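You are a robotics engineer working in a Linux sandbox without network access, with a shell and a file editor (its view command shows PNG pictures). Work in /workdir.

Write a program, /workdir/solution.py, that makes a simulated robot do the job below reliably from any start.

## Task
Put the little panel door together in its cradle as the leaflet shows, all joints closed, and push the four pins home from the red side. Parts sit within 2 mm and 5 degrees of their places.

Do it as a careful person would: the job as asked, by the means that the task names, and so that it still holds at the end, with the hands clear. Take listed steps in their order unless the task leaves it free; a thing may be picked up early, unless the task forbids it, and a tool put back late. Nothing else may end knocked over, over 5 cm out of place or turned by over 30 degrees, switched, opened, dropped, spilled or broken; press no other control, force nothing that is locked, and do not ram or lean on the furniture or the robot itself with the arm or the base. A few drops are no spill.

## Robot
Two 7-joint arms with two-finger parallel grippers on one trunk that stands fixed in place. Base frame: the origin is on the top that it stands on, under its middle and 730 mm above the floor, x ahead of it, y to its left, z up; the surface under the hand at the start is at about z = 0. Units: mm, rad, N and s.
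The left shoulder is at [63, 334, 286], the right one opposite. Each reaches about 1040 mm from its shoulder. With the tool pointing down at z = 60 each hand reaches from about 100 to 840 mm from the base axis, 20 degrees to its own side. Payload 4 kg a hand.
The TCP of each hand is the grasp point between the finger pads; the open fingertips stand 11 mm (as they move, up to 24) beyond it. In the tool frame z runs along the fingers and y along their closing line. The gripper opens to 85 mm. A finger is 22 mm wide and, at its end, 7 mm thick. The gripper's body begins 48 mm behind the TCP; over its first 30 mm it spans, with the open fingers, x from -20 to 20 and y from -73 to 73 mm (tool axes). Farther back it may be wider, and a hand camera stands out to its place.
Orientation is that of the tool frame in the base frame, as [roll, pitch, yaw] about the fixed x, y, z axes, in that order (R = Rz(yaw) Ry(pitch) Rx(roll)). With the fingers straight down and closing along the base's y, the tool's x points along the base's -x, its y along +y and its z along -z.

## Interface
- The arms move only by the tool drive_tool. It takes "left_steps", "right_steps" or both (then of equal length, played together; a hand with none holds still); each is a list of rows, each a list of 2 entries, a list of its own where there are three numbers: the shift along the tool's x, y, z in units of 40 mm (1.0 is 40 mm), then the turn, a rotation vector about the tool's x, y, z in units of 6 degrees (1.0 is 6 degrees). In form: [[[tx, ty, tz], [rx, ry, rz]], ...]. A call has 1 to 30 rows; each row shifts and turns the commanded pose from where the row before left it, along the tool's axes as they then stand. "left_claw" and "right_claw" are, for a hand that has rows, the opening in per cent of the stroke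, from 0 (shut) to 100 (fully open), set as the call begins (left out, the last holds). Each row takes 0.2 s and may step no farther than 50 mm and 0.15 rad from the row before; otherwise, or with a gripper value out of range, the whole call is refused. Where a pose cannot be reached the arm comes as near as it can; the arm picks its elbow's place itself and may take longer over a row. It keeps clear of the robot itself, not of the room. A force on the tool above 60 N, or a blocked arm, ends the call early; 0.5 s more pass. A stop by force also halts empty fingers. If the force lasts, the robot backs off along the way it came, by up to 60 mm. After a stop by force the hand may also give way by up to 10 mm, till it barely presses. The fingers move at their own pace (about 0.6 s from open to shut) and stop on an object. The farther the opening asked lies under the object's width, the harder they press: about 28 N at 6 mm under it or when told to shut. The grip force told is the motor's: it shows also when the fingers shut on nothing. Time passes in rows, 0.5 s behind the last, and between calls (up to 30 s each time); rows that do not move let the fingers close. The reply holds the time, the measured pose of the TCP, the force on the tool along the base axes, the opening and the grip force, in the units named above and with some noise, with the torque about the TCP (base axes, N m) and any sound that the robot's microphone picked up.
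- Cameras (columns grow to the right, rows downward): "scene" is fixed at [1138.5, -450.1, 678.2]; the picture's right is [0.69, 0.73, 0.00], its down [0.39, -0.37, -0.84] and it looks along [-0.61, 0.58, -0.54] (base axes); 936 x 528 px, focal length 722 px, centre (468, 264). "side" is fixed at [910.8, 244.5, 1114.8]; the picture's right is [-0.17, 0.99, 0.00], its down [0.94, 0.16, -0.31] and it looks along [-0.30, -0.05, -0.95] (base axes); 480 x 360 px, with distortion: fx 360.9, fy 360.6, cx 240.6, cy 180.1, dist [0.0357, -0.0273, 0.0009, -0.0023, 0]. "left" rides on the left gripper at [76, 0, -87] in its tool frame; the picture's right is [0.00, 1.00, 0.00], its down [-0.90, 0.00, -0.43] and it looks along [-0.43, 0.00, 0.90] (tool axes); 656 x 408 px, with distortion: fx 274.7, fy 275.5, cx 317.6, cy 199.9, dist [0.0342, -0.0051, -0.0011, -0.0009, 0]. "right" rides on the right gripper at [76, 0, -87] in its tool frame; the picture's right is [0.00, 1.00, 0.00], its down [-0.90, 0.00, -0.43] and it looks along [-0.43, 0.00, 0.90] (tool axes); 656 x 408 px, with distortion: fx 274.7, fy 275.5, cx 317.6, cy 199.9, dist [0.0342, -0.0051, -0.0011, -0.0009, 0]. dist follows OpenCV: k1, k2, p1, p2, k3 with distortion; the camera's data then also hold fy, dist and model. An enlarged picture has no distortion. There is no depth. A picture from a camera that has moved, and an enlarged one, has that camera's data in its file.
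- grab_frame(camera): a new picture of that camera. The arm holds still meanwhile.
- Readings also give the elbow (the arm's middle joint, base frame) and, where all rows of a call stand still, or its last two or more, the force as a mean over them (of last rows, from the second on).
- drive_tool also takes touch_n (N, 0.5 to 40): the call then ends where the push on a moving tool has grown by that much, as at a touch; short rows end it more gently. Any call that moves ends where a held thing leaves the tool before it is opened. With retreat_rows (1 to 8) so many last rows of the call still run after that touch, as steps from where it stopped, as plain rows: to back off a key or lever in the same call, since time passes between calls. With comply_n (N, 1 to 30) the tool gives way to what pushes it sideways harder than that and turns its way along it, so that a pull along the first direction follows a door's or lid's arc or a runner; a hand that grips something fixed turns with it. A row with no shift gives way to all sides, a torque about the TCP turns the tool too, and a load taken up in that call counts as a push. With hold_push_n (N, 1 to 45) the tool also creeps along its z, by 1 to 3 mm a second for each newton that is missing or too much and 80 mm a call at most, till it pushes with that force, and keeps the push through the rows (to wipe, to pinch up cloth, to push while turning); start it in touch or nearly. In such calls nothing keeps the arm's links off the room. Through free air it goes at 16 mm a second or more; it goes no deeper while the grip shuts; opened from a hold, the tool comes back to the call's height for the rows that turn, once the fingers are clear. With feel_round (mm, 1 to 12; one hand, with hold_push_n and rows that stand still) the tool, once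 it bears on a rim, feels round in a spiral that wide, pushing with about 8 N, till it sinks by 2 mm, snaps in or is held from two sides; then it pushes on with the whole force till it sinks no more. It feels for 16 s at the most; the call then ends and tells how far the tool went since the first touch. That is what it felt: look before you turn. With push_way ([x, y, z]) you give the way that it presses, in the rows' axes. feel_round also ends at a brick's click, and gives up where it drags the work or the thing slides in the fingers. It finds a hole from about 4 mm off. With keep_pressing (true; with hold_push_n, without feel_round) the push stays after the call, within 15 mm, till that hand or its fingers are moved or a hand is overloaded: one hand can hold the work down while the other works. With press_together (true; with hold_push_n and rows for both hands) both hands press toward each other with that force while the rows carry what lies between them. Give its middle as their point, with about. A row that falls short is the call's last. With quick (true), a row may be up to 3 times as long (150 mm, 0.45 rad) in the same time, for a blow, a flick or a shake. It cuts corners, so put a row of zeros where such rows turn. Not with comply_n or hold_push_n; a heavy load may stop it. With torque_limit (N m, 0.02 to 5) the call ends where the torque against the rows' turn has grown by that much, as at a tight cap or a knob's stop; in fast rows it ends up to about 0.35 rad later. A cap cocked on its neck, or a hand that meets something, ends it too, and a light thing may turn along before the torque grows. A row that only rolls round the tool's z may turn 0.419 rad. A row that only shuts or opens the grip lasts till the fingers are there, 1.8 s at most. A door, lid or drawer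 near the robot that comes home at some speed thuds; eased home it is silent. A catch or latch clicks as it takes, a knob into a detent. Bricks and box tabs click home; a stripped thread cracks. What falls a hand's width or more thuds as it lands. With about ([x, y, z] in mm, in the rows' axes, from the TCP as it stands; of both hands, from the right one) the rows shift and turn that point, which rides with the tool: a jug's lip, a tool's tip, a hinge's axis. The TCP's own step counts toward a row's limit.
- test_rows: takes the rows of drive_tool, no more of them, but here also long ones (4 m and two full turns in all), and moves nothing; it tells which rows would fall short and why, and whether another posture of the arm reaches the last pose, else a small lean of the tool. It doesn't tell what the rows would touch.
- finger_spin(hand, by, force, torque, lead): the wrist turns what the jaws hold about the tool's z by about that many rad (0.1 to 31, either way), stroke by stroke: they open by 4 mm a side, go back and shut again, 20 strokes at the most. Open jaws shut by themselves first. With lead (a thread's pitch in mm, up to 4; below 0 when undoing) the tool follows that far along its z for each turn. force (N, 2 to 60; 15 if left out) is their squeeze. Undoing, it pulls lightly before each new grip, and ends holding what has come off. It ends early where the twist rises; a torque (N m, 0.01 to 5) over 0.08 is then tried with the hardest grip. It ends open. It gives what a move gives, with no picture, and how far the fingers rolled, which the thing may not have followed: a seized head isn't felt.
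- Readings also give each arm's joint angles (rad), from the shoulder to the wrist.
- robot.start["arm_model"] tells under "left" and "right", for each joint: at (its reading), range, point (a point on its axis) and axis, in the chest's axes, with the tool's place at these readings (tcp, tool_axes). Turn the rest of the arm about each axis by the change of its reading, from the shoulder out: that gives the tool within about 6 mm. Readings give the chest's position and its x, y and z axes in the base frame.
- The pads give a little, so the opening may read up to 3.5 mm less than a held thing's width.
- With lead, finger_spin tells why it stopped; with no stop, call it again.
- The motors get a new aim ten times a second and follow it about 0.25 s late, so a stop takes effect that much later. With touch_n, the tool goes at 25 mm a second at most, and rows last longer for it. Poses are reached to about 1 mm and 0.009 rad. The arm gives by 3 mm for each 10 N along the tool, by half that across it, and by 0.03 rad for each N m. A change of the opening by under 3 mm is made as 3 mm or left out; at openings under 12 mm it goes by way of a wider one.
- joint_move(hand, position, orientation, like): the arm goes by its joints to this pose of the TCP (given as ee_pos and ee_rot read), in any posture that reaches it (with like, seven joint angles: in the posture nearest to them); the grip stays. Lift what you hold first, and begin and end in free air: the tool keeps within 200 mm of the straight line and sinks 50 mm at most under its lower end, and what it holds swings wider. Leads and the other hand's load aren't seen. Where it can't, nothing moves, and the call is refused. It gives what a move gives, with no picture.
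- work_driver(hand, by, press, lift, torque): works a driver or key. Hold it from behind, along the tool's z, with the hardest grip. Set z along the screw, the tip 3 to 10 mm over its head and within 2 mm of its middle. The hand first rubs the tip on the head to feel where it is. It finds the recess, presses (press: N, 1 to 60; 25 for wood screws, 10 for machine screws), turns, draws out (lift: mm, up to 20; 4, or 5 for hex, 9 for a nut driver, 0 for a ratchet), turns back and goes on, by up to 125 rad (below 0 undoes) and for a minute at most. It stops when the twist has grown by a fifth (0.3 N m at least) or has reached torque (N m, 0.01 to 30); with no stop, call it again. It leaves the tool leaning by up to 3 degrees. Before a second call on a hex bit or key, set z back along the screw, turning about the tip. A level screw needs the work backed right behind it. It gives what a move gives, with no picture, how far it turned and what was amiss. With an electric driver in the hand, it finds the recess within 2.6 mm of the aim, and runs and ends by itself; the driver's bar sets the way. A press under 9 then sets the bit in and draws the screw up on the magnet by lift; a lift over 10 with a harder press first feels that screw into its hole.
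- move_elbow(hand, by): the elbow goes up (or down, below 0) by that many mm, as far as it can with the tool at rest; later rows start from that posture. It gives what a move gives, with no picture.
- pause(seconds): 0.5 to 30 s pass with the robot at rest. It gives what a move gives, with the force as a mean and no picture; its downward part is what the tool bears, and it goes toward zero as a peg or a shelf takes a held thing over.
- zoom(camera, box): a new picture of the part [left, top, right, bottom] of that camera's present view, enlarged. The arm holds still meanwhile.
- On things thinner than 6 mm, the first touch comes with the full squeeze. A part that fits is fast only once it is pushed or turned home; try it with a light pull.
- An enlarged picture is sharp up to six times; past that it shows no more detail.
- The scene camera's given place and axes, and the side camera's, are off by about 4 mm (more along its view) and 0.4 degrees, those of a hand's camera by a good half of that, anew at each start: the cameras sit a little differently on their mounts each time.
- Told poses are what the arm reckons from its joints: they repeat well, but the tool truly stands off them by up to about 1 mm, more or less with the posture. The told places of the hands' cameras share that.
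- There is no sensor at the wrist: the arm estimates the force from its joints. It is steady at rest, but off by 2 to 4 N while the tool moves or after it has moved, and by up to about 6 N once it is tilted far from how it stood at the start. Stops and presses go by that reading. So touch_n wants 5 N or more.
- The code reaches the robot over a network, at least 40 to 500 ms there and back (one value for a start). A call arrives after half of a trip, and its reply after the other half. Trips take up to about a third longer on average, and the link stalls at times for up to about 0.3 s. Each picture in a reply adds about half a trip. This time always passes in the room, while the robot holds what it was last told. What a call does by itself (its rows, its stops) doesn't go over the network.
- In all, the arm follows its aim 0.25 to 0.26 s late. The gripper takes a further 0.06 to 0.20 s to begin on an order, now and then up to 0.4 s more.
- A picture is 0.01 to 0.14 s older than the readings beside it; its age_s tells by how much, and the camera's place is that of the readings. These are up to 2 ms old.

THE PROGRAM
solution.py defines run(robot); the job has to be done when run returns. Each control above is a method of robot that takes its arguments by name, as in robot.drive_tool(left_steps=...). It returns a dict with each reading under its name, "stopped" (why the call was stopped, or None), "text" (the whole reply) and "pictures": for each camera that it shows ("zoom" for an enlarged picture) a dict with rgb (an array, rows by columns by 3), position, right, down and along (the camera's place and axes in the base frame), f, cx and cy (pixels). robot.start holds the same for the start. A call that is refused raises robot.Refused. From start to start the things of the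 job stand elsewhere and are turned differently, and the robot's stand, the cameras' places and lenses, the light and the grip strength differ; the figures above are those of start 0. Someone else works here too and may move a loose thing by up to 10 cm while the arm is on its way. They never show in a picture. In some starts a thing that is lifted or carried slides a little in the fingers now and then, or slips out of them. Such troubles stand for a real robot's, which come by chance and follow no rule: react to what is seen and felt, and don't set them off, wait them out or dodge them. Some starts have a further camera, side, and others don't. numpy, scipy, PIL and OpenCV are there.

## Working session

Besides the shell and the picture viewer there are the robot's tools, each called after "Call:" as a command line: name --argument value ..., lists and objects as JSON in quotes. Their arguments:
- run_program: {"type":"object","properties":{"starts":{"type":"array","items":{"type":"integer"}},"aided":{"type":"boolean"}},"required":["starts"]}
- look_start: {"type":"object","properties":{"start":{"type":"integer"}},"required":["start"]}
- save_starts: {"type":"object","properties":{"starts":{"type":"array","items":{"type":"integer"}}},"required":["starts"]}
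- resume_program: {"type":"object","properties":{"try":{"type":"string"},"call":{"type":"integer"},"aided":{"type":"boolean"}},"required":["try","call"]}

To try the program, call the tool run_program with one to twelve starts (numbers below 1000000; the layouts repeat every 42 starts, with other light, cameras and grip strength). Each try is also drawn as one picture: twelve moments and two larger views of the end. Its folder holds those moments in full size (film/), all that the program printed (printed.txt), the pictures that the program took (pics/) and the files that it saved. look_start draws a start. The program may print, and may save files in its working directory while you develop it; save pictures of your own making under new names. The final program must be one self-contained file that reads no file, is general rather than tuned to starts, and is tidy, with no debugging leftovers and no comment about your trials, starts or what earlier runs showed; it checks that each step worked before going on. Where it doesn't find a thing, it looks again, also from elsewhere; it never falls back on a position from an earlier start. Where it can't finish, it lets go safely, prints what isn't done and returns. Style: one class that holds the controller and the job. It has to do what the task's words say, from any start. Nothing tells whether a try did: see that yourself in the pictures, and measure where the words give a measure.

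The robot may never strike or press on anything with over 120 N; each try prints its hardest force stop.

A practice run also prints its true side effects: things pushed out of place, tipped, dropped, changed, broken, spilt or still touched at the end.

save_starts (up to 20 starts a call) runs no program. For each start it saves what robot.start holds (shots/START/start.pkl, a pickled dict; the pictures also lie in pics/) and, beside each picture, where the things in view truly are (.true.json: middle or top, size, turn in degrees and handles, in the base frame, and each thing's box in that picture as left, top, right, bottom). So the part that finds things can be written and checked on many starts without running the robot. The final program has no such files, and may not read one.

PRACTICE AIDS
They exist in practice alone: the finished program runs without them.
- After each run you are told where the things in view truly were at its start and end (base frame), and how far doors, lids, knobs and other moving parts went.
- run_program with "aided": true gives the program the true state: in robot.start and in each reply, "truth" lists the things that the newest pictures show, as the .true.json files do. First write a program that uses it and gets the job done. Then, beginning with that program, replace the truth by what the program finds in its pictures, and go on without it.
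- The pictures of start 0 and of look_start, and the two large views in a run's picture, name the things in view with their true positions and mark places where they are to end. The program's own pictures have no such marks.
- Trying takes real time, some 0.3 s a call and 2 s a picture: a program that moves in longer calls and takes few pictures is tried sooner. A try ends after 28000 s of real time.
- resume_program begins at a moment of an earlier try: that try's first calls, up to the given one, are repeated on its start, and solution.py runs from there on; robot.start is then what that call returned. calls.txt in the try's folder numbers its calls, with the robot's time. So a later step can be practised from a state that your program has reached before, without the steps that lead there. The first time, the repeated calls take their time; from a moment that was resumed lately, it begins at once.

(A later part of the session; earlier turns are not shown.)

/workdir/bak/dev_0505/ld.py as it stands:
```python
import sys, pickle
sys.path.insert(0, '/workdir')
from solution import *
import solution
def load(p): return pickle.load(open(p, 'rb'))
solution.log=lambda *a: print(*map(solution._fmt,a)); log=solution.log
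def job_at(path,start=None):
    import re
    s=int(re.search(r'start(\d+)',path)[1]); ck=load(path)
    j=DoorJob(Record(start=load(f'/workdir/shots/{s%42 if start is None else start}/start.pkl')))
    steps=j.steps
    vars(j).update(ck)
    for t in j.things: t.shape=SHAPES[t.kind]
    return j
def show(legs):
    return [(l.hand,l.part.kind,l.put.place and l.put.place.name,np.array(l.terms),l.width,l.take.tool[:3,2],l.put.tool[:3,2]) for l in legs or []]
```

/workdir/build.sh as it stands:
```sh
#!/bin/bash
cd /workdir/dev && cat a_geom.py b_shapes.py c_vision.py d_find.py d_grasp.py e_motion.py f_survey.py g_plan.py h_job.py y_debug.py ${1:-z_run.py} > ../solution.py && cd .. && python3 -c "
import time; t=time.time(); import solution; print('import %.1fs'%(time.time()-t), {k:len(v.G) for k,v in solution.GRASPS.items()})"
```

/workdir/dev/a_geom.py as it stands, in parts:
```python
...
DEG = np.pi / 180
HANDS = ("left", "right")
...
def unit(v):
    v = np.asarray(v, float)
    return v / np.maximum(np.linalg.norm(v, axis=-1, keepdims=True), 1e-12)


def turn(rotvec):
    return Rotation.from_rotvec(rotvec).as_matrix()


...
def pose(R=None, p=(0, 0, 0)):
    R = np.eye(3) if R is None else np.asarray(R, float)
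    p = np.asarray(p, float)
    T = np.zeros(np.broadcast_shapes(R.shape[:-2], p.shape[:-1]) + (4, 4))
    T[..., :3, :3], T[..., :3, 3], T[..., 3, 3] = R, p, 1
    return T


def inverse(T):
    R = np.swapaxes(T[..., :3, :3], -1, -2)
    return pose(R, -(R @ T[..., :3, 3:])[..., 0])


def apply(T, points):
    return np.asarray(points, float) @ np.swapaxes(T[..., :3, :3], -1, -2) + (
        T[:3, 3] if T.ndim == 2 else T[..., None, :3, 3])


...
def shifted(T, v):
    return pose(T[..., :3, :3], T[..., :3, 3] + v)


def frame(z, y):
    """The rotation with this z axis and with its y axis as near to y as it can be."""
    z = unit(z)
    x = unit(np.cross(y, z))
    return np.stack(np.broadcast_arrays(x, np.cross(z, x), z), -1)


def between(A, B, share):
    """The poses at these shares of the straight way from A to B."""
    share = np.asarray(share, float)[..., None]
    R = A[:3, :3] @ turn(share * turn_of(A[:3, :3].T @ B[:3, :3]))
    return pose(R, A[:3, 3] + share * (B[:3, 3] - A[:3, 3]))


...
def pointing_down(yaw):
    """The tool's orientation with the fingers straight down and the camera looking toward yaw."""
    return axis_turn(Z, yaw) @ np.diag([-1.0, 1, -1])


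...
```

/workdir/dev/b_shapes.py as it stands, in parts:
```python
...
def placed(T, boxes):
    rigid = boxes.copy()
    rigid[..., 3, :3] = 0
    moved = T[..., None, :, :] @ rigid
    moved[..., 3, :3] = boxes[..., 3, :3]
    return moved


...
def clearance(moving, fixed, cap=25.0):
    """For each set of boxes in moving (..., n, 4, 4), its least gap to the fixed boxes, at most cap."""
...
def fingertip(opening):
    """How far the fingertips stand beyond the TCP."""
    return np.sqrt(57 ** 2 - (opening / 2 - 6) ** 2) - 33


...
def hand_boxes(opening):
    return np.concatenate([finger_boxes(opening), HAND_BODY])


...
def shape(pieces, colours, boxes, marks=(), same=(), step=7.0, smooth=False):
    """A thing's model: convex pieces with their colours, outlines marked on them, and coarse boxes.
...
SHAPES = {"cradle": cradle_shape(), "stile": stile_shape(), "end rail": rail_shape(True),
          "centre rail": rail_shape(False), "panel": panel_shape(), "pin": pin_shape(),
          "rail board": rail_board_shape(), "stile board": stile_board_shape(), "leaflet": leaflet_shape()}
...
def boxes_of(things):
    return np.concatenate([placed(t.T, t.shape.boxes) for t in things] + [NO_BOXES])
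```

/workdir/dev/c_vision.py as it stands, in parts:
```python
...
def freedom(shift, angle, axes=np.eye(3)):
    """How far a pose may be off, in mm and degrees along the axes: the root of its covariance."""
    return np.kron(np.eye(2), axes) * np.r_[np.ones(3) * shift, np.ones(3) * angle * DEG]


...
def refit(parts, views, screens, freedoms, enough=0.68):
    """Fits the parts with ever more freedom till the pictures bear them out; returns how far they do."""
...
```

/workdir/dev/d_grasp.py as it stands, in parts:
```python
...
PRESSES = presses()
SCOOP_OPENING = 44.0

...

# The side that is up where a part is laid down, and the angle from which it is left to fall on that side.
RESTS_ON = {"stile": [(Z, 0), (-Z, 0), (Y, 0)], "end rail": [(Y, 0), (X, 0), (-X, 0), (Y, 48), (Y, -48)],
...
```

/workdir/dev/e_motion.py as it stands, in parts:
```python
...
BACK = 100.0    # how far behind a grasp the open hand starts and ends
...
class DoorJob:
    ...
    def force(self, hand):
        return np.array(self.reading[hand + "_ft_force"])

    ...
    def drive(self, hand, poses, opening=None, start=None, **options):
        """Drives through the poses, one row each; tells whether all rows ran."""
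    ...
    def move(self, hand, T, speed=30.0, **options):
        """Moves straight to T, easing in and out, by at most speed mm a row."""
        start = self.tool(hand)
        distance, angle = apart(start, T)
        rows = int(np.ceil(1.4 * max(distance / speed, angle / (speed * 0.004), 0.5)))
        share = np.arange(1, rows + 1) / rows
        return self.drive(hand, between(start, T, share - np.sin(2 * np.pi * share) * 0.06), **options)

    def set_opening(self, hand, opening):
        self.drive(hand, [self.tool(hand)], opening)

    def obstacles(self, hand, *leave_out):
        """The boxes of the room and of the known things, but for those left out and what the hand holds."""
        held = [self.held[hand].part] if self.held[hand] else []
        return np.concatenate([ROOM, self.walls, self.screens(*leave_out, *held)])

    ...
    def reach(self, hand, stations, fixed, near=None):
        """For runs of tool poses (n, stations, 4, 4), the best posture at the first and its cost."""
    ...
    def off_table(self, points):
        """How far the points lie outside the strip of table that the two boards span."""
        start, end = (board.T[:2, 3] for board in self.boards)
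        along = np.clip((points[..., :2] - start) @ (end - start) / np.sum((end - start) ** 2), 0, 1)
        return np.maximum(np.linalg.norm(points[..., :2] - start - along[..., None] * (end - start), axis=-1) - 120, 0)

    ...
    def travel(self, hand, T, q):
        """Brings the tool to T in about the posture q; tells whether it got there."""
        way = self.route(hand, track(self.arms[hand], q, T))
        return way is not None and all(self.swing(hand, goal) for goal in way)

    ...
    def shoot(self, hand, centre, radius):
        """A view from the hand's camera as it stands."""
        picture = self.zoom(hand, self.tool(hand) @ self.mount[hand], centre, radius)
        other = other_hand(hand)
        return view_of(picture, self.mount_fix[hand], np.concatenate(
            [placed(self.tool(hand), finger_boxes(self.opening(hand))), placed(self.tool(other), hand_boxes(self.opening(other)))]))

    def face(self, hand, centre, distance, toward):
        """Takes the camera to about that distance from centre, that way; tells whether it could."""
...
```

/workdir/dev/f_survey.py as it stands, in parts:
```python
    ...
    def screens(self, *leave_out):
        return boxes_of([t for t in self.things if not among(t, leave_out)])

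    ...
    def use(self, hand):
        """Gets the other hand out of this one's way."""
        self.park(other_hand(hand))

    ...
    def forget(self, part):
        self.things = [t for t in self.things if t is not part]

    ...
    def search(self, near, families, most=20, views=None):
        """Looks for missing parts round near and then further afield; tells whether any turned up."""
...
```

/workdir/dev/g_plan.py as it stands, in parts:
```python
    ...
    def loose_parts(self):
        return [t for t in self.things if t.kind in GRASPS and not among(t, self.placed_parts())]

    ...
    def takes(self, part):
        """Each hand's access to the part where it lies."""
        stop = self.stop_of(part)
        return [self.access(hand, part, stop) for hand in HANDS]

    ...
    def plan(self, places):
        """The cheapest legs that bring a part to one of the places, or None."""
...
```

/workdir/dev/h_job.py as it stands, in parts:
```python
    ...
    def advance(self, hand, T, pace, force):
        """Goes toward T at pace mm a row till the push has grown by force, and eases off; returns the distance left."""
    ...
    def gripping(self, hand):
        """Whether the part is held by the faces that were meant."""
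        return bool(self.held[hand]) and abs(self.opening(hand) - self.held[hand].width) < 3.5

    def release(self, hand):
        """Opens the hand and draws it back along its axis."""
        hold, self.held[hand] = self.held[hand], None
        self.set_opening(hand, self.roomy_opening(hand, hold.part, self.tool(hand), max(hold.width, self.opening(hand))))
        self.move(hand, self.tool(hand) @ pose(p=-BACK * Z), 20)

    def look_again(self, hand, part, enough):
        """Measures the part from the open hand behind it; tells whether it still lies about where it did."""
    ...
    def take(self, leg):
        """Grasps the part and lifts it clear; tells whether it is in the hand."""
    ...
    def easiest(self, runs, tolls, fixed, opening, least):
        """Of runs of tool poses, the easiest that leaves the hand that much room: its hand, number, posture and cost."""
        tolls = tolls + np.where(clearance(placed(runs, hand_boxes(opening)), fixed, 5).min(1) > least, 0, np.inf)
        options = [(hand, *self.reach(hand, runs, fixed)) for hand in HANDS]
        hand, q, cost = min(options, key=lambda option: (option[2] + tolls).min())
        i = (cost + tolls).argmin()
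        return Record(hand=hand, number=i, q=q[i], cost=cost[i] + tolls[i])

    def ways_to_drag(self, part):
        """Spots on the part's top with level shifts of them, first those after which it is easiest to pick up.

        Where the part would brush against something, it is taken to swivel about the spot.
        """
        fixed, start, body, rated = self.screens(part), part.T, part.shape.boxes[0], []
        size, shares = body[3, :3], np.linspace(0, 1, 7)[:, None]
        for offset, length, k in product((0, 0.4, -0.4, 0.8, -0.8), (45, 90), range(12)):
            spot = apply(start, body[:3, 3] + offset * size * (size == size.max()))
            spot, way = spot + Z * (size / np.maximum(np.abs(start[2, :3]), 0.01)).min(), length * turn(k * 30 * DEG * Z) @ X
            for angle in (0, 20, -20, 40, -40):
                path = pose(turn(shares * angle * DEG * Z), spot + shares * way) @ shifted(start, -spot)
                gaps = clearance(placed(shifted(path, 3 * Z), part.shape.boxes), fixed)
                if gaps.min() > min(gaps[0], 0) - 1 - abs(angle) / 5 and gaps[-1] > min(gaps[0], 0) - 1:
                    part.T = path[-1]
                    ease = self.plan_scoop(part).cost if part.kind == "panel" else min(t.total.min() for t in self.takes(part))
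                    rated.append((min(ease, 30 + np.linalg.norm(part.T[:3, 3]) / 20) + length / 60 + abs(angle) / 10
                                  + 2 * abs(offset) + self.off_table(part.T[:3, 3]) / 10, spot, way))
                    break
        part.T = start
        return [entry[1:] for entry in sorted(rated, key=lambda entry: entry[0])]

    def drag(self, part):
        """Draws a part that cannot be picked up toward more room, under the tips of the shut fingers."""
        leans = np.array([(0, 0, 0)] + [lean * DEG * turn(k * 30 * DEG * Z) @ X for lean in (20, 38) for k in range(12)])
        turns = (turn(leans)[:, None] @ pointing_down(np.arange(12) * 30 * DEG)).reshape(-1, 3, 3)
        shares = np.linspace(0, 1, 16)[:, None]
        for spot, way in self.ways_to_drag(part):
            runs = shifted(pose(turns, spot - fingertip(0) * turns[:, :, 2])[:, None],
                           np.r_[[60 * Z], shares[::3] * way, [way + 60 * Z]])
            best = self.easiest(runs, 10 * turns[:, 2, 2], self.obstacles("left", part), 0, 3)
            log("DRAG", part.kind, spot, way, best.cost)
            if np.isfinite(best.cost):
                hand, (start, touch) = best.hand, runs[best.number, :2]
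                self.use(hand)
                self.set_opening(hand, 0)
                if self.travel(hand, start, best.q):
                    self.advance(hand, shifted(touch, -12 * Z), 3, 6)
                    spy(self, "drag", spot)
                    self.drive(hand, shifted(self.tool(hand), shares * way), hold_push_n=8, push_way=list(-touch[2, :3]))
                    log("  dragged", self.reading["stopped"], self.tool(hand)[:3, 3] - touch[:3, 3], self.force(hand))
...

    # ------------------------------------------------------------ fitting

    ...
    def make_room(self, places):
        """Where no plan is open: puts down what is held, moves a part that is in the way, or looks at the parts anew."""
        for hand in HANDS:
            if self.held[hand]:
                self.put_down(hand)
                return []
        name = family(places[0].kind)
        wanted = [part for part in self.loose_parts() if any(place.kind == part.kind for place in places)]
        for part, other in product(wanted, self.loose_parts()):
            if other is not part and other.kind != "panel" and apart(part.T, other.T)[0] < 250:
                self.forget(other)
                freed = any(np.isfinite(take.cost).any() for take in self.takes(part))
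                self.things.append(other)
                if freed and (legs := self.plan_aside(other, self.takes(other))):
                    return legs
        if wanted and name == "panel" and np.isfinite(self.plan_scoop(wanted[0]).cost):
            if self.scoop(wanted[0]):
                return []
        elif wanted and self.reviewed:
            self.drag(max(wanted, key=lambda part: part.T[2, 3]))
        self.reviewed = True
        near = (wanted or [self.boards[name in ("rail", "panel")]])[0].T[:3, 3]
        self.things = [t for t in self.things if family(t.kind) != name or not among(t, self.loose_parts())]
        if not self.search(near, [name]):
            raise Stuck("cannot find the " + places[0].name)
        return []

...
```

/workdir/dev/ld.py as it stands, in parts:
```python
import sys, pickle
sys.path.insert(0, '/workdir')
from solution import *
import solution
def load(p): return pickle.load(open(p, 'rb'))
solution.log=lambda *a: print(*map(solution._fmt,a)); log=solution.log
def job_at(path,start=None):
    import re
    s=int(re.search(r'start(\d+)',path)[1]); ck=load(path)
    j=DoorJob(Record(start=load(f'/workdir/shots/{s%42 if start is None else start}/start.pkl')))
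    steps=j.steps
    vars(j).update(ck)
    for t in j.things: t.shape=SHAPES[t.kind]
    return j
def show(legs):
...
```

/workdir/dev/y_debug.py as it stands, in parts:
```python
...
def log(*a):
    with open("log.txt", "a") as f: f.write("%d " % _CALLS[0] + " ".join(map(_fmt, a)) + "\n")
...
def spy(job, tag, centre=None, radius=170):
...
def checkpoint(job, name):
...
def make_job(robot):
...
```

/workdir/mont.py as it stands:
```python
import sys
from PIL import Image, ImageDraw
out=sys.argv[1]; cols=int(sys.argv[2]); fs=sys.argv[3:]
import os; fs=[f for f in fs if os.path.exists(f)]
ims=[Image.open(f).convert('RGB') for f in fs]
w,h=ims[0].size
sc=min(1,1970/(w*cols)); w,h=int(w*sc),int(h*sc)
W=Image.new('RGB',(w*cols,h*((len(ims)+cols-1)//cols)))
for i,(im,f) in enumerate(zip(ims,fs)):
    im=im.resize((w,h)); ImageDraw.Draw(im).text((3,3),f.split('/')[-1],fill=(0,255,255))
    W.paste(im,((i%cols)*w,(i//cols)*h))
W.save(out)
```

View /tmp/top.png

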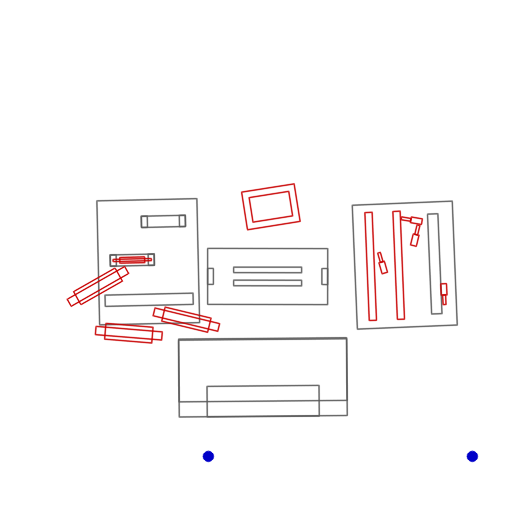

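```bash
cd /workdir && cat > dev/z_scoop.py <<'EOF'
def panel_truth():
    return [(t["centre"], t.get("yaw"), t.get("tilt")) for t in _TRUTH if "walnut" in t["name"] and abs(t["centre"][1] - 240) < 150 or "board" in t["name"] and t.get("centre", t.get("top"))[1] > 200]
def panel_truth():
    return [(t["name"][-5:], t.get("centre", t.get("top")), t.get("yaw"), t.get("tilt")) for t in _TRUTH if "walnut" in t["name"] or "board" in t["name"]]
def run(robot):
    job, resumed = make_job(robot)
    hand = "left"
    panel = min((t for t in job.loose_parts() if t.kind == "panel"), key=lambda t: t.T[2, 3])
    board = job.boards[1]
    log(panel.T[:3, 3], panel.T[:3, 1], board.T[:3, 3], board.T[:3, 0])
    n = max((s * board.T[:3, k] for s in (1, -1) for k in (0, 1)), key=lambda v: v[1]); n = unit(n * (1, 1, 0))
    wallp = board.T[:3, 3] - 125 * n; wallp[2] = 0
    wallp = wallp + np.cross(n, Z) * 105
    along = panel.T[:3, 2] * np.sign(panel.T[1, 2]); along = unit(along * (1, 1, 0))
    c = panel.T[:3, 3] * (1, 1, 0)
    tip = fingertip(62)
    tools = np.array([pose(frame(-Z, s * along), c + (13.8 + tip) * Z) for s in (1, -1)])
    q, cost = job.reach(hand, shifted(tools, 50 * Z)[:, None], job.obstacles(hand, panel))
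    T = tools[cost.argmin()]
    job.set_opening(hand, 62)
    assert job.travel(hand, shifted(T, 50 * Z), q[cost.argmin()])
    log("touch", job.advance(hand, shifted(T, -10 * Z), 3, 6), job.force(hand), job.tool(hand)[:3, 3] - T[:3, 3])
    T0 = job.tool(hand)
    T1 = pose(turn(45 * DEG * Z) @ T0[:3, :3], T0[:3, 3] + (10, 30, 0))
    job.drive(hand, between(T0, T1, np.linspace(0, 1, 16)), hold_push_n=8)
    log("turned 45", job.reading["stopped"], job.tool(hand)[:3, 3] - T0[:3, 3], job.force(hand), panel_truth())
    spy(job, "a", c, 120); log(panel_truth())
    goal = wallp - (66.5 + 2) * n
    T2 = pose(turn(np.cross(along, n)) @ T0[:3, :3], np.r_[goal[:2], job.tool(hand)[2, 3]])
    job.drive(hand, between(job.tool(hand), T2, np.linspace(0, 1, 22)), hold_push_n=8)
    log("dragged", goal, job.reading["stopped"], job.tool(hand)[:3, 3], job.force(hand), panel_truth())
    job.move(hand, shifted(job.tool(hand), 60 * Z), 15)
    panel.T = pose(frame(n, Z), goal + 6.9 * Z)
    share = refit([panel], [job.shoot(hand, panel.T[:3, 3], 110)], job.screens(panel), [freedom((s, s, 0.5), (0.5, 0.5, s)) for s in (2, 6, 15)], 0.6)
    log("seen", panel.T[:3, 3], panel.T[:3, 2], share, panel_truth())
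    checkpoint(job, "dragged")
    slope, opening = 68 * DEG, 50.0
    way = np.cos(slope) * n - np.sin(slope) * Z
    foot = wallp + np.cross(n, Z) * ((panel.T[:3, 3] - wallp) @ np.cross(n, Z))
    def tool(corner, s):
        R = frame(way, s * Z)
        return pose(R, corner + s * R[:, 1] * opening / 2 - fingertip(opening) * way)
    low = foot - (133 + 14) * n + 7 * np.cos(slope) * Z
    tools = np.array([tool(low + 50 * Z, s) for s in (1, -1)])
    q, cost = job.reach(hand, tools[:, None], job.obstacles(hand, panel))
    s = (1, -1)[cost.argmin()]
    job.set_opening(hand, opening)
    assert job.travel(hand, tools[cost.argmin()], q[cost.argmin()])
    job.move(hand, tool(low + 6 * Z, s), 15)
    left = job.advance(hand, tool(low - 6 * Z, s), 1, 5)
    dz = job.tool(hand)[2, 3] - tool(low, s)[2, 3] + 1.0
    log("touch", dz, job.force(hand))
    a = np.linspace(0, slope, 21)[:, None]
    arc = foot + (131 - 5 * np.minimum(a / 0.4, 1)) * (-np.cos(a) * n + np.sin(a) * Z) + (7 * np.cos(slope) + dz) * Z * (1 - a / slope)
    pts = [low + dz * Z + k * n for k in (0, 0, 4, 8, 11, 13, 15)] + [arc[0] + (arc[1] - arc[0]) * k for k in (0.3, 0.6)] + list(arc[1:8])
    job.drive(hand, [tool(p, s) for p in pts], touch_n=20)
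    log("third", job.reading["stopped"], job.force(hand)); spy(job, "b", foot - 60 * n, 100); log(panel_truth())
    job.drive(hand, [tool(p, s) for p in list(arc[8:]) + [arc[-1] + k * way for k in range(4, 33, 4)]], touch_n=20)
    log("up", job.reading["stopped"], job.force(hand)); spy(job, "c", foot - 30 * n + 50 * Z, 100); log(panel_truth())
    job.set_opening(hand, 0)
    job.move(hand, shifted(job.tool(hand), 60 * Z), 12)
    spy(job, "d", foot - 30 * n + 100 * Z, 100); log("lifted", job.opening(hand), panel_truth())
EOF
./build.sh z_scoop.py
```

```text
import 1.7s {'stile': 756, 'end rail': 1168, 'centre rail': 584, 'panel': 104, 'pin': 712}
```

Call:
resume_program --try "021_start3" --call 132 --aided true

```text
start 3: the program ran to its end; ended at 336 s after 20 calls; force stops 0; side effects: none; picture: runs/023_start3/film.png
truly, at the start (base frame, mm): door cradle middle [510.0, 180.0, 32.0], turned 90.0 degrees; oak stile middle [536.0, -76.0, 27.0], turned -178.0 degrees; oak stile middle [539.0, -146.0, 27.0], turned -178.0 degrees; drawbore pin middle [545.0, -105.0, 16.0], turned -76.0 degrees; drawbore pin middle [613.0, -189.0, 17.0], turned 76.0 degrees; drawbore pin middle [652.0, -178.0, 16.0], turned -9.0 degrees; drawbore pin middle [466.0, -260.0, 17.0], turned 93.0 degrees; oak end rail middle [402.0, 383.0, 18.0], turned 167.0 degrees; oak centre rail middle [486.0, 605.0, 18.0], turned 29.0 degrees; oak end rail middle [369.0, 528.0, 14.0], turned -5.0 degrees; raised walnut panel middle [648.0, 441.0, 78.0], turned 91.0 degrees; raised walnut panel middle [551.0, 519.0, 78.0], turned 91.0 degrees; door leaflet middle [261.0, 194.0, 133.0], turned 91.0 degrees; rail and panel board middle [547.0, 479.0, 25.0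], turned 91.0 degrees; stile and pin board middle [539.0, -161.0, 18.0], turned 92.0 degrees
truly, at the end (base frame, mm): door cradle middle [510.0, 180.0, 32.0], turned 90.0 degrees; oak stile middle [536.0, -76.0, 27.0], turned -178.0 degrees; oak stile middle [539.0, -146.0, 27.0], turned -178.0 degrees; drawbore pin middle [545.0, -105.0, 16.0], turned -76.0 degrees; drawbore pin middle [613.0, -189.0, 17.0], turned 76.0 degrees; drawbore pin middle [652.0, -178.0, 16.0], turned -9.0 degrees; drawbore pin middle [466.0, -260.0, 17.0], turned 93.0 degrees; oak end rail middle [402.0, 383.0, 18.0], turned 167.0 degrees; oak centre rail middle [486.0, 605.0, 18.0], turned 29.0 degrees; oak end rail middle [369.0, 528.0, 14.0], turned -4.0 degrees; raised walnut panel middle [645.0, 278.0, 7.0], turned 10.0 degrees; raised walnut panel middle [551.0, 519.0, 78.0], turned 91.0 degrees; rail and panel board middle [547.0, 479.0, 25.0], turned 91.0 degrees; black star knob middle [415.0, -605.0, 14.0], turned -90.0 degrees; door leaflet middle [261.0, 194.0, 133.0], turned 91.0 degrees; new featherboard middle [316.0, -505.0, 7.0], turned 176.0 degrees
```

```bash
cd /workdir && cut -c1-330 runs/023_start3/log.txt && python3 mont.py /tmp/m.jpg 2 runs/023_start3/s_*.jpg
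```

```text
132 [684.2 174.0 6.5] [-0.0 -0.0 1.0] [546.7 480.4 0.3] [-0.0 1.0 -0.0]
135     advance False 9.28 [0.0 1.1 2.0] 62.30
135 touch 9.28 [0.0 1.1 2.0] [-0.1 0.2 -0.7]
136 TRUTH-OFF raised walnut panel [703.0 186.0 7.0] 37.00 90 22.34
136 turned 45 None [12.4 28.6 -1.0] [1.0 -1.3 8.0] ((panel (703.00 186.00 7.00) 37.00 90) (panel (551.00 519.00 78.00) 91.00 0) (board (547.00 479.00 25.00) 91.00 0) (board (539.00 -161.00 18.00) 92.00 0) (board (316.00 -505.00 7.00) 176.00 0))
137 ((panel (703.00 186.00 7.00) 37.00 90) (panel (551.00 519.00 78.00) 91.00 0) (board (547.00 479.00 25.00) 91.00 0) (board (539.00 -161.00 18.00) 92.00 0) (board (316.00 -505.00 7.00) 176.00 0))
138 TRUTH-OFF raised walnut panel [646.0 262.0 7.0] 10.00 90 95.97
138 dragged [655.9 289.3 0.0] None [657.1 288.4 30.9] [1.7 -0.1 7.2] ((panel (646.00 262.00 7.00) 10.00 90) (panel (551.00 519.00 78.00) 91.00 0) (board (547.00 479.00 25.00) 91.00 0) (board (316.00 -505.00 7.00) 176.00 0))
139 TRUTH-OFF raised walnut panel [645.0 262.0 7.0] 10.00 90 96.37
140 seen [655.9 289.3 6.9] [-0.0 1.0 -0.0] 0.31 ((panel (645.00 262.00 7.00) 10.00 90) (panel (551.00 519.00 78.00) 91.00 0) (board (547.00 479.00 25.00) 91.00 0) (board (316.00 -505.00 7.00) 176.00 0))
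140 CHECKPOINT dragged 308.20
145 TRUTH-OFF raised walnut panel [646.0 260.0 15.0] 10.00 78 31.97
145     advance False 10.83 [-0.3 -0.4 4.3] 50.50
145 touch 5.78 [-0.3 -0.4 4.3]
146 TRUTH-OFF raised walnut panel [645.0 278.0 7.0] 10.00 90 15.71
146 third None [1.5 1.3 0.4]
147 ((panel (645.00 278.00 7.00) 10.00 90) (panel (551.00 519.00 78.00) 91.00 0) (board (547.00 479.00 25.00) 91.00 0) (board (316.00 -505.00 7.00) 176.00 0))
148 up None [1.5 0.2 0.0]
149 ((panel (645.00 278.00 7.00) 10.00 90) (panel (551.00 519.00 78.00) 91.00 0) (board (547.00 479.00 25.00) 91.00 0) (board (316.00 -505.00 7.00) 176.00 0))
152 lifted 0.00 ((panel (645.00 278.00 7.00) 10.00 90) (panel (551.00 519.00 78.00) 91.00 0) (board (547.00 479.00 25.00) 91.00 0) (board (316.00 -505.00 7.00) 176.00 0))
```

View /tmp/m.jpg

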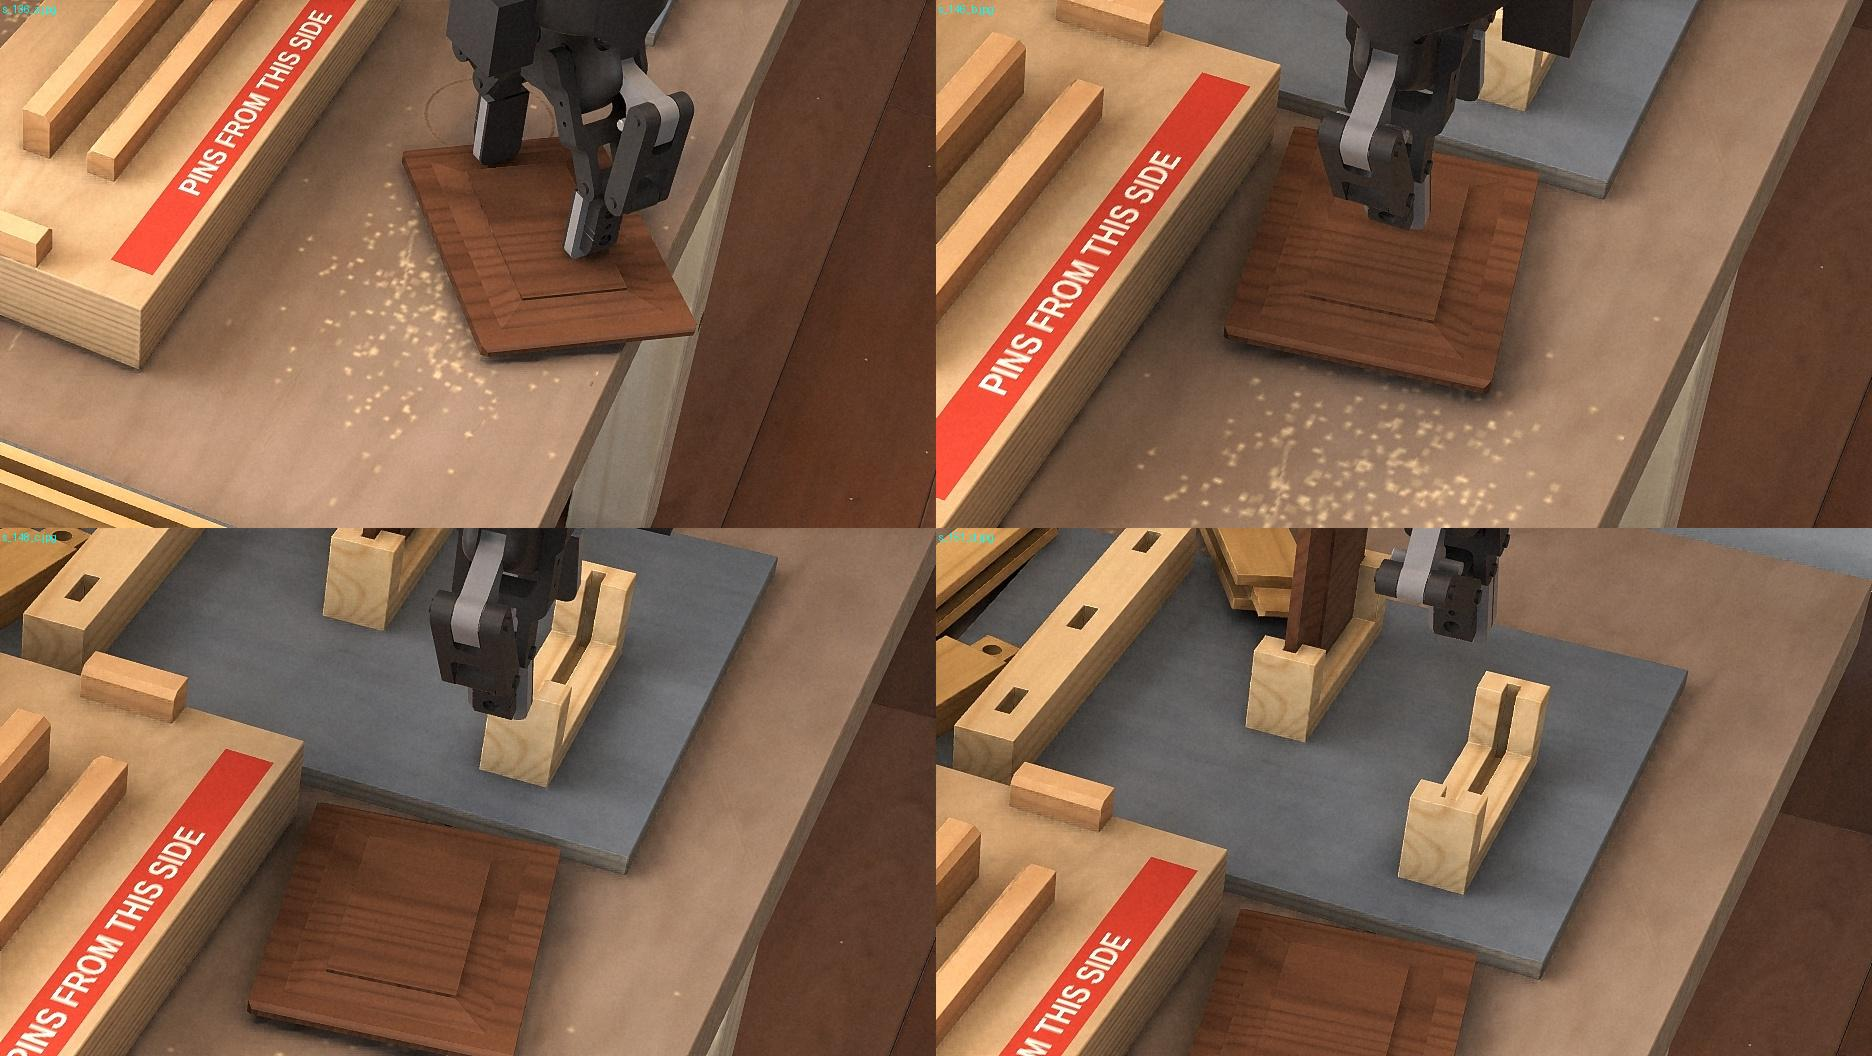

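```bash
cd /workdir && cp -r dev bak/dev_$(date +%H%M) && python3 - <<'EOF'
import re
p='dev/d_grasp.py'; s=open(p).read()
a=s.index('SCOOP_OPENING = 44.0'); b=s.index('# The side that is up')
s=s[:a]+'''SCOOP_OPENING, PANEL_LENGTH = 50.0, 133.0
PANEL_ENDS = np.array([same @ pose(p=(0, -1.3, -PANEL_LENGTH / 2)) for same in SHAPES["panel"].same])


def scooping(path, slope, roll, bite):
    """The tool's poses that set a fingertip bite mm under a flat panel's end, tip the panel up and go down over it.

    path holds the end's poses as it is first pushed along, with z across the panel and y up. Also returns its last pose.
    """
    share, foot = np.linspace(0, 1, 22)[:, None], pose(p=PANEL_LENGTH * Z)
    tipped = path[-1] @ foot @ pose(turn((70 * DEG + np.arcsin(path[-1, 2, 2])) * share * X)) @ inverse(foot)
    pad = np.r_[path[:1] @ pose(turn(slope * X), -7 * Z), path @ pose(turn(slope * X), 3 * Z),
                tipped @ pose(turn(slope * (1 - share) * X), (3 + 10 * share ** 2) * Z)]
    pad = np.r_[pad, pad[-1] @ pose(p=np.linspace(0, 37 - bite, 5)[1:, None] * Z)]
    tools = pad @ pose(turn(roll * Z), (0, SCOOP_OPENING / 2, bite - fingertip(SCOOP_OPENING)))
    return tools, tipped[-1] @ pose(p=5 * Z)


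'''+s[b:]
open(p,'w').write(s)
p='dev/h_job.py'; s=open(p).read()
a=s.index('    def ways_to_drag'); b=s.index('    # ------------------------------------------------------------ fitting')
s=s[:a]+'''    def ways_to_drag(self, part):
        """Spots on the part's top with level shifts and turns about them, first those that make it easiest to pick up.

        A panel is turned by the fingers; another part only swivels where it would brush against something.
        """
        fixed, start, body, rated = self.screens(part), part.T, part.shape.boxes[-(part.kind == "panel")], []
        size, shares, panel = body[3, :3], np.linspace(0, 1, 7)[:, None], part.kind == "panel"
        for offset, length, k in product((0,) if panel else (0, 0.4, -0.4, 0.8, -0.8), (45, 90), range(12)):
            spot = apply(start, body[:3, 3] + offset * size * (size == size.max()))
            spot, way = spot + Z * (size / np.maximum(np.abs(start[2, :3]), 0.01)).min(), length * turn(k * 30 * DEG * Z) @ X
            for angle in (0, 20, -20, 40, -40):
                path = pose(turn(shares * angle * DEG * Z), spot + shares * way) @ shifted(start, -spot)
                gaps = clearance(placed(shifted(path, 3 * Z), part.shape.boxes), fixed)
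                if gaps.min() > min(gaps[0], 0) - 1 - abs(angle) / 5 and gaps[-1] > min(gaps[0], 0) - 1:
                    part.T = path[-1]
                    ease = self.plan_scoop(part).cost if panel else min(take.total.min() for take in self.takes(part))
                    rated.append((min(ease, 30 + np.linalg.norm(part.T[:3, 3]) / 20) + length / 60 + abs(angle) / 10
                                  + 2 * abs(offset) + self.off_table(part.T[:3, 3]) / 10, spot, way, angle * DEG * panel))
                    if not panel:
                        break
        part.T = start
        return [entry[1:] for entry in sorted(rated, key=lambda entry: entry[0])]

    def drag(self, part):
        """Draws a part that cannot be picked up to a better place, under the tips of the fingers."""
        leans = np.array([(0, 0, 0)] + [lean * DEG * turn(k * 30 * DEG * Z) @ X for lean in (20, 38) for k in range(12)])
        turns, opening = (turn(leans)[:, None] @ pointing_down(np.arange(12) * 30 * DEG)).reshape(-1, 3, 3), 0.0
        if part.kind == "panel":
            along, opening = part.T[:3, 2], 60.0
            turns = np.array([frame(turn(lean * DEG * along) @ (along[2] * along - Z), sign * along)
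                              for lean, sign in product((0, 20, -20, 38, -38), (1, -1))])
        shares = np.linspace(0, 1, 16)[:, None]
        for spot, way, angle in self.ways_to_drag(part):
            moves = pose(turn(1.5 * angle * shares * Z), spot + 1.15 * shares * way) @ pose(p=-spot)
            runs = moves @ pose(turns, spot - fingertip(opening) * turns[:, :, 2])[:, None]
            runs = np.concatenate([shifted(runs[:, :1], 60 * Z), runs, shifted(runs[:, -1:], 60 * Z)], 1)
            best = self.easiest(runs[:, [0, 1, 4, 7, 10, 13, 16, 17]], 10 * turns[:, 2, 2], self.obstacles("left", part), opening, 3)
            log("DRAG", part.kind, spot, way, angle / DEG, best.cost)
            if np.isfinite(best.cost):
                hand, (start, *run, _) = best.hand, runs[best.number]
                self.use(hand)
                self.set_opening(hand, opening)
                if self.travel(hand, start, best.q):
                    self.advance(hand, shifted(run[0], -12 * Z), 3, 6)
                    spy(self, "drag", spot)
                    self.drive(hand, run, start=run[0], hold_push_n=8, push_way=list(-run[0][2, :3]))
                    log("  dragged", self.reading["stopped"], self.tool(hand)[:3, 3] - run[0][:3, 3], self.force(hand))
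                    spy(self, "drag", spot)
                    self.move(hand, shifted(self.tool(hand), 60 * Z), 15)
                    part.T = shifted(part.T, way)
                    return

    def backstops(self, panel, end):
        """Paths along which a level panel can be pushed by this end till its other end lies flat against a side face."""
        ahead, shares = end[:3, 2], np.linspace(0, 1, 8)[:, None]
        corners = apply(end, [(side * 45.6, 0, PANEL_LENGTH) for side in (-1, 1)])
        for B, k, sign in product(boxes_of([self.cradle, *self.boards]), (0, 1), (1, -1)):
            inward = sign * B[:3, k]
            if end[2, 1] < 0.997 or ahead @ inward < np.cos(30 * DEG) or abs(end[2, 3] - B[2, 3]) > B[3, 2] - 1:
                continue
            corner = corners[(corners @ inward).argmax()]
            length = ((B[:3, 3] - corner) @ inward - B[3, k]) / (ahead @ inward)
            angle, pivot = np.arcsin(np.cross(ahead, inward)[2]), corner + length * ahead
            path = np.r_[shifted(end, shares * length * ahead), pose(turn(shares * angle * Z), pivot) @ shifted(end, -corner)]
            touch = apply(path[-1], [(x, 0, PANEL_LENGTH) for x in (-12, 12)] + [(0, 0, PANEL_LENGTH)])
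            touch[2] += (pivot - touch[2]) * (abs(angle) > 5 * DEG)
            if (-4 < length < 130 and np.abs((touch - B[:3, 3]) @ B[:3, 1 - k]).max() < B[3, 1 - k]
                    and clearance(placed(shifted(path @ inverse(end) @ panel.T, 3 * Z), panel.shape.boxes),
                                  self.screens(panel)).min() > -4):
                yield path, abs(length) / 50 + 8 * abs(angle)

    def plan_scoop(self, panel):
        """The best way to tip a flat panel up: with a finger well under a raised end, or against a backstop."""
        ways, tolls, fixed = [], [], self.obstacles("left", panel)
        for end in (end for end in panel.T @ PANEL_ENDS if end[2, 1] > 0):
            options = [(np.repeat([end], 16, 0), slope, 7.0, 8 * slope) for slope in (25 * DEG, 38 * DEG)]
            options += [(path, 68 * DEG, 2.0, 4 + toll) for path, toll in self.backstops(panel, end)]
            for (path, slope, bite, toll), aside, roll in product(options, (0, 10, -10), (0, np.pi)):
                ways.append((path @ pose(p=aside * X), slope, roll, bite))
                tolls.append(toll + abs(aside) / 5)
        runs = np.array([scooping(*way)[0][[0, 0, 1, 4, 8, 12, 16, 20, 26, 32, 38, -1]] for way in ways])
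        runs[:, 0] = runs[:, 0] @ pose(p=-BACK * Z)
        best = self.easiest(runs, np.array(tolls), fixed, SCOOP_OPENING, -1.0)
        best.way = ways[best.number]
        return best

    def scoop(self, panel, plan):
        """Picks up a panel that lies too flat for a grasp; tells whether it is in the hand."""
        hand, (path, slope, roll, bite), before = plan.hand, plan.way, panel.T
        log("SCOOP", hand, plan.cost, path[0, :3, 3], path[0, :3, 2], path[-1, :3, 3], path[-1, :3, 2], slope / DEG, bite)
        self.use(hand)
        self.set_opening(hand, SCOOP_OPENING)
        start = scooping(*plan.way)[0][0]
        if not (self.travel(hand, start @ pose(p=-BACK * Z), plan.q) and self.look_again(hand, panel, 0.45)):
            return False
        short = (panel.T @ inverse(before) @ path[0] - path[0])[:3, 3] @ path[0, :3, 2]
        start = shifted(start, min(short, 0) * path[0, :3, 2])
        self.move(hand, start @ pose(p=-10 * Z), 15)
        bite += 4.5 - self.advance(hand, start @ pose(p=6 * Z), 1, 5)
        tools, upright = scooping(path, slope, roll, bite)
        log("  bite", bite, short, self.force(hand))
        spy(self, "scoop", panel.T[:3, 3], 110)
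        self.drive(hand, tools[:25], touch_n=20)
        log("  third", self.reading["stopped"], self.force(hand))
        spy(self, "scoop", panel.T[:3, 3], 110)
        self.drive(hand, tools[25:], touch_n=20)
        spy(self, "scoop", panel.T[:3, 3], 110)
        self.set_opening(hand, 0)
        in_tool = inverse(tools[-1]) @ upright @ inverse(path[0]) @ before
        in_tool[1, 3] = 0
        self.held[hand] = Record(part=panel, in_tool=in_tool, width=13.8)
        log("  scooped", self.opening(hand), self.reading["stopped"], in_tool[:3, 3])
        if not self.gripping(hand):
            self.release(hand)
            return False
        self.move(hand, shifted(self.tool(hand), 70 * Z), 12)
        return True

'''+s[b:]
s=s.replace('''        if wanted and name == "panel" and np.isfinite(self.plan_scoop(wanted[0]).cost):
            if self.scoop(wanted[0]):
''','''        if wanted and name == "panel" and np.isfinite((plan := self.plan_scoop(wanted[0])).cost):
            if self.scoop(wanted[0], plan):
''').replace('''self.drag(max(wanted, key=lambda part: part.T[2, 3]))''','''self.drag(wanted[0])''').replace('''        wanted = [part for part in self.loose_parts() if any(place.kind == part.kind for place in places)]
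        for part, other''','''        wanted = [part for part in self.loose_parts() if any(place.kind == part.kind for place in places)]
        wanted.sort(key=lambda part: -part.T[2, 3])
        for part, other''')
s=s.replace('''        tolls = tolls + np.where(clearance(placed(runs, hand_boxes(opening)), fixed, 5).min(1) > least, 0, np.inf)
        options = [(hand, *self.reach(hand, runs, fixed)) for hand in HANDS]
        hand, q, cost = min(options, key=lambda option: (option[2] + tolls).min())
        i = (cost + tolls).argmin()
        return Record(hand=hand, number=i, q=q[i], cost=cost[i] + tolls[i])
''','''        free = np.nonzero(clearance(placed(runs, hand_boxes(opening)), fixed, 5).min(1) > least)[0]
        options = [Record(hand=hand, number=i, q=q, cost=cost + tolls[i]) for hand in HANDS if len(free)
                   for i, q, cost in zip(free, *self.reach(hand, runs[free], fixed))]
        return min(options, key=lambda option: option.cost, default=Record(number=0, cost=np.inf))
''')
open(p,'w').write(s)
EOF
cat > dev/z_scoop.py <<'EOF'
def run(robot):
    job, resumed = make_job(robot)
    panel = min((t for t in job.loose_parts() if t.kind == "panel"), key=lambda t: t.T[2, 3])
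    job.forget(panel); job.search(panel.T[:3, 3], ["panel"], 1)
    checkpoint(job, "found")
    panel = min((t for t in job.loose_parts() if t.kind == "panel"), key=lambda t: t.T[2, 3])
    log(job.scoop(panel, job.plan_scoop(panel)))
    spy(job, "end", panel.T[:3, 3], 110)
EOF
echo /workdir/runs/023_start3/ck_140.pkl >> resume.txt; ./build.sh z_scoop.py && cd dev && cat > w5.py <<'EOF'
from ld import *
import time
j=job_at('/workdir/runs/023_start3/ck_140.pkl')
p=min((t for t in j.loose_parts() if t.kind=="panel"),key=lambda t:t.T[2,3])
p.T=pose(frame(turn(10*DEG*Z)@Y,Z),(645,262,6.9))
t=time.time(); b=j.plan_scoop(p); print(time.time()-t,b.cost,b.way[0][[0,7,-1],:3,3],b.way[1:])
p.T=pose(frame(turn(60*DEG*Z)@Y,Z),(675,182,6.9))
t=time.time(); b=j.plan_scoop(p); print(time.time()-t,b.cost)
t=time.time(); w=j.ways_to_drag(p); print(time.time()-t,w[:3])
EOF
python3 w5.py
```

```text
import 2.0s {'stile': 756, 'end rail': 1168, 'centre rail': 584, 'panel': 104, 'pin': 712}
0.01958751678466797 5.6822781680454675 [[656.55 196.51   5.6 ]
 [652.53 219.32   5.6 ]
 [631.69 224.24   5.6 ]] (1.1868238913561442, 3.141592653589793, 2.0)
0.015267133712768555 inf
1.019233226776123 [(array([675. , 182. ,  13.9]), array([-22.5 , -38.97,   0.  ]), 0.3490658503988659), (array([675. , 182. ,  13.9]), array([ -0., -45.,   0.]), 0.0), (array([675. , 182. ,  13.9]), array([ -0., -90.,   0.]), 0.0)]
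```

Call:
resume_program --try "023_start3" --call 140 --aided true

```text
start 3: the program ran to its end; ended at 358 s after 23 calls; force stops 0; side effects: door panel0 is still touched; picture: runs/024_start3/film.png
truly, at the start (base frame, mm): door cradle middle [510.0, 180.0, 32.0], turned 90.0 degrees; oak stile middle [536.0, -76.0, 27.0], turned -178.0 degrees; oak stile middle [539.0, -146.0, 27.0], turned -178.0 degrees; drawbore pin middle [545.0, -105.0, 16.0], turned -76.0 degrees; drawbore pin middle [613.0, -189.0, 17.0], turned 76.0 degrees; drawbore pin middle [652.0, -178.0, 16.0], turned -9.0 degrees; drawbore pin middle [466.0, -260.0, 17.0], turned 93.0 degrees; oak end rail middle [402.0, 383.0, 18.0], turned 167.0 degrees; oak centre rail middle [486.0, 605.0, 18.0], turned 29.0 degrees; oak end rail middle [369.0, 528.0, 14.0], turned -5.0 degrees; raised walnut panel middle [648.0, 441.0, 78.0], turned 91.0 degrees; raised walnut panel middle [551.0, 519.0, 78.0], turned 91.0 degrees; door leaflet middle [261.0, 194.0, 133.0], turned 91.0 degrees; rail and panel board middle [547.0, 479.0, 25.0], turned 91.0 degrees; stile and pin board middle [539.0, -161.0, 18.0], turned 92.0 degrees
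truly, at the end (base frame, mm): door cradle middle [510.0, 180.0, 32.0], turned 90.0 degrees; oak stile middle [536.0, -76.0, 27.0], turned -178.0 degrees; oak stile middle [539.0, -146.0, 27.0], turned -178.0 degrees; drawbore pin middle [545.0, -105.0, 16.0], turned -76.0 degrees; drawbore pin middle [613.0, -189.0, 17.0], turned 76.0 degrees; drawbore pin middle [652.0, -178.0, 16.0], turned -9.0 degrees; drawbore pin middle [466.0, -260.0, 17.0], turned 93.0 degrees; oak end rail middle [403.0, 401.0, 18.0], turned 169.0 degrees; oak centre rail middle [476.0, 627.0, 18.0], turned 32.0 degrees; oak end rail middle [361.0, 531.0, 9.0], turned 1.0 degrees; raised walnut panel middle [629.0, 360.0, 137.0], turned 1.0 degrees; raised walnut panel middle [545.0, 543.0, 78.0], turned 94.0 degrees; rail and panel board middle [543.0, 504.0, 25.0], turned 94.0 degrees; black star knob middle [415.0, -605.0, 14.0], turned -90.0 degrees; door leaflet middle [261.0, 194.0, 133.0], turned 91.0 degrees; new featherboard middle [316.0, -505.0, 7.0], turned 176.0 degrees
```

```bash
cd /workdir && cut -c1-250 runs/024_start3/log.txt && python3 mont.py /tmp/m.jpg 2 runs/024_start3/s_*.jpg && python3 -c "
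from PIL import Image; i=Image.open('/tmp/m.jpg'); i.resize((i.width*2//3,i.height*2//3)).save('/tmp/m.jpg')"
```

```text
140 search left [655.9 289.3 0.0] Counter({'panel': 1})
150 panel 0.29 384.11 -0.69
150 found panel [645.3 263.5 6.8] 0.58 757.07 0.93
150 CHECKPOINT found 327.90
150 SCOOP left 5.68 [657.1 198.1 5.0] [-0.2 1.0 0.0] [631.9 224.2 5.2] [-0.0 1.0 0.0] 68.00 2.00
153 hover panel [0.1 -0.2 0.6][-0.2 -0.2 -0.1] 0.66 230.62 0.89
155     advance False 3.56 [1.0 1.4 1.3] 50.50
155   bite 2.94 -0.19 [1.0 1.4 1.3]
157 TRUTH-OFF raised walnut panel [631.0 297.0 30.0] 2.00 116 43.02
157   third None [0.4 -1.8 0.6]
159 TRUTH-OFF raised walnut panel [630.0 339.0 65.0] 2.00 166 96.33
161 TRUTH-OFF oak end rail [403.0 401.0 18.0] 169.00 90 15.86
161 TRUTH-OFF oak centre rail [476.0 627.0 18.0] 32.00 83 22.74
161 TRUTH-OFF oak end rail [361.0 531.0 9.0] 1.00 90 8.53
161 TRUTH-OFF raised walnut panel [628.0 359.0 67.0] 1.00 162 114.04
161 TRUTH-OFF raised walnut panel [545.0 543.0 78.0] 94.00 0 23.27
161   scooped 13.90 None [0.0 0.0 42.2]
162 True
```

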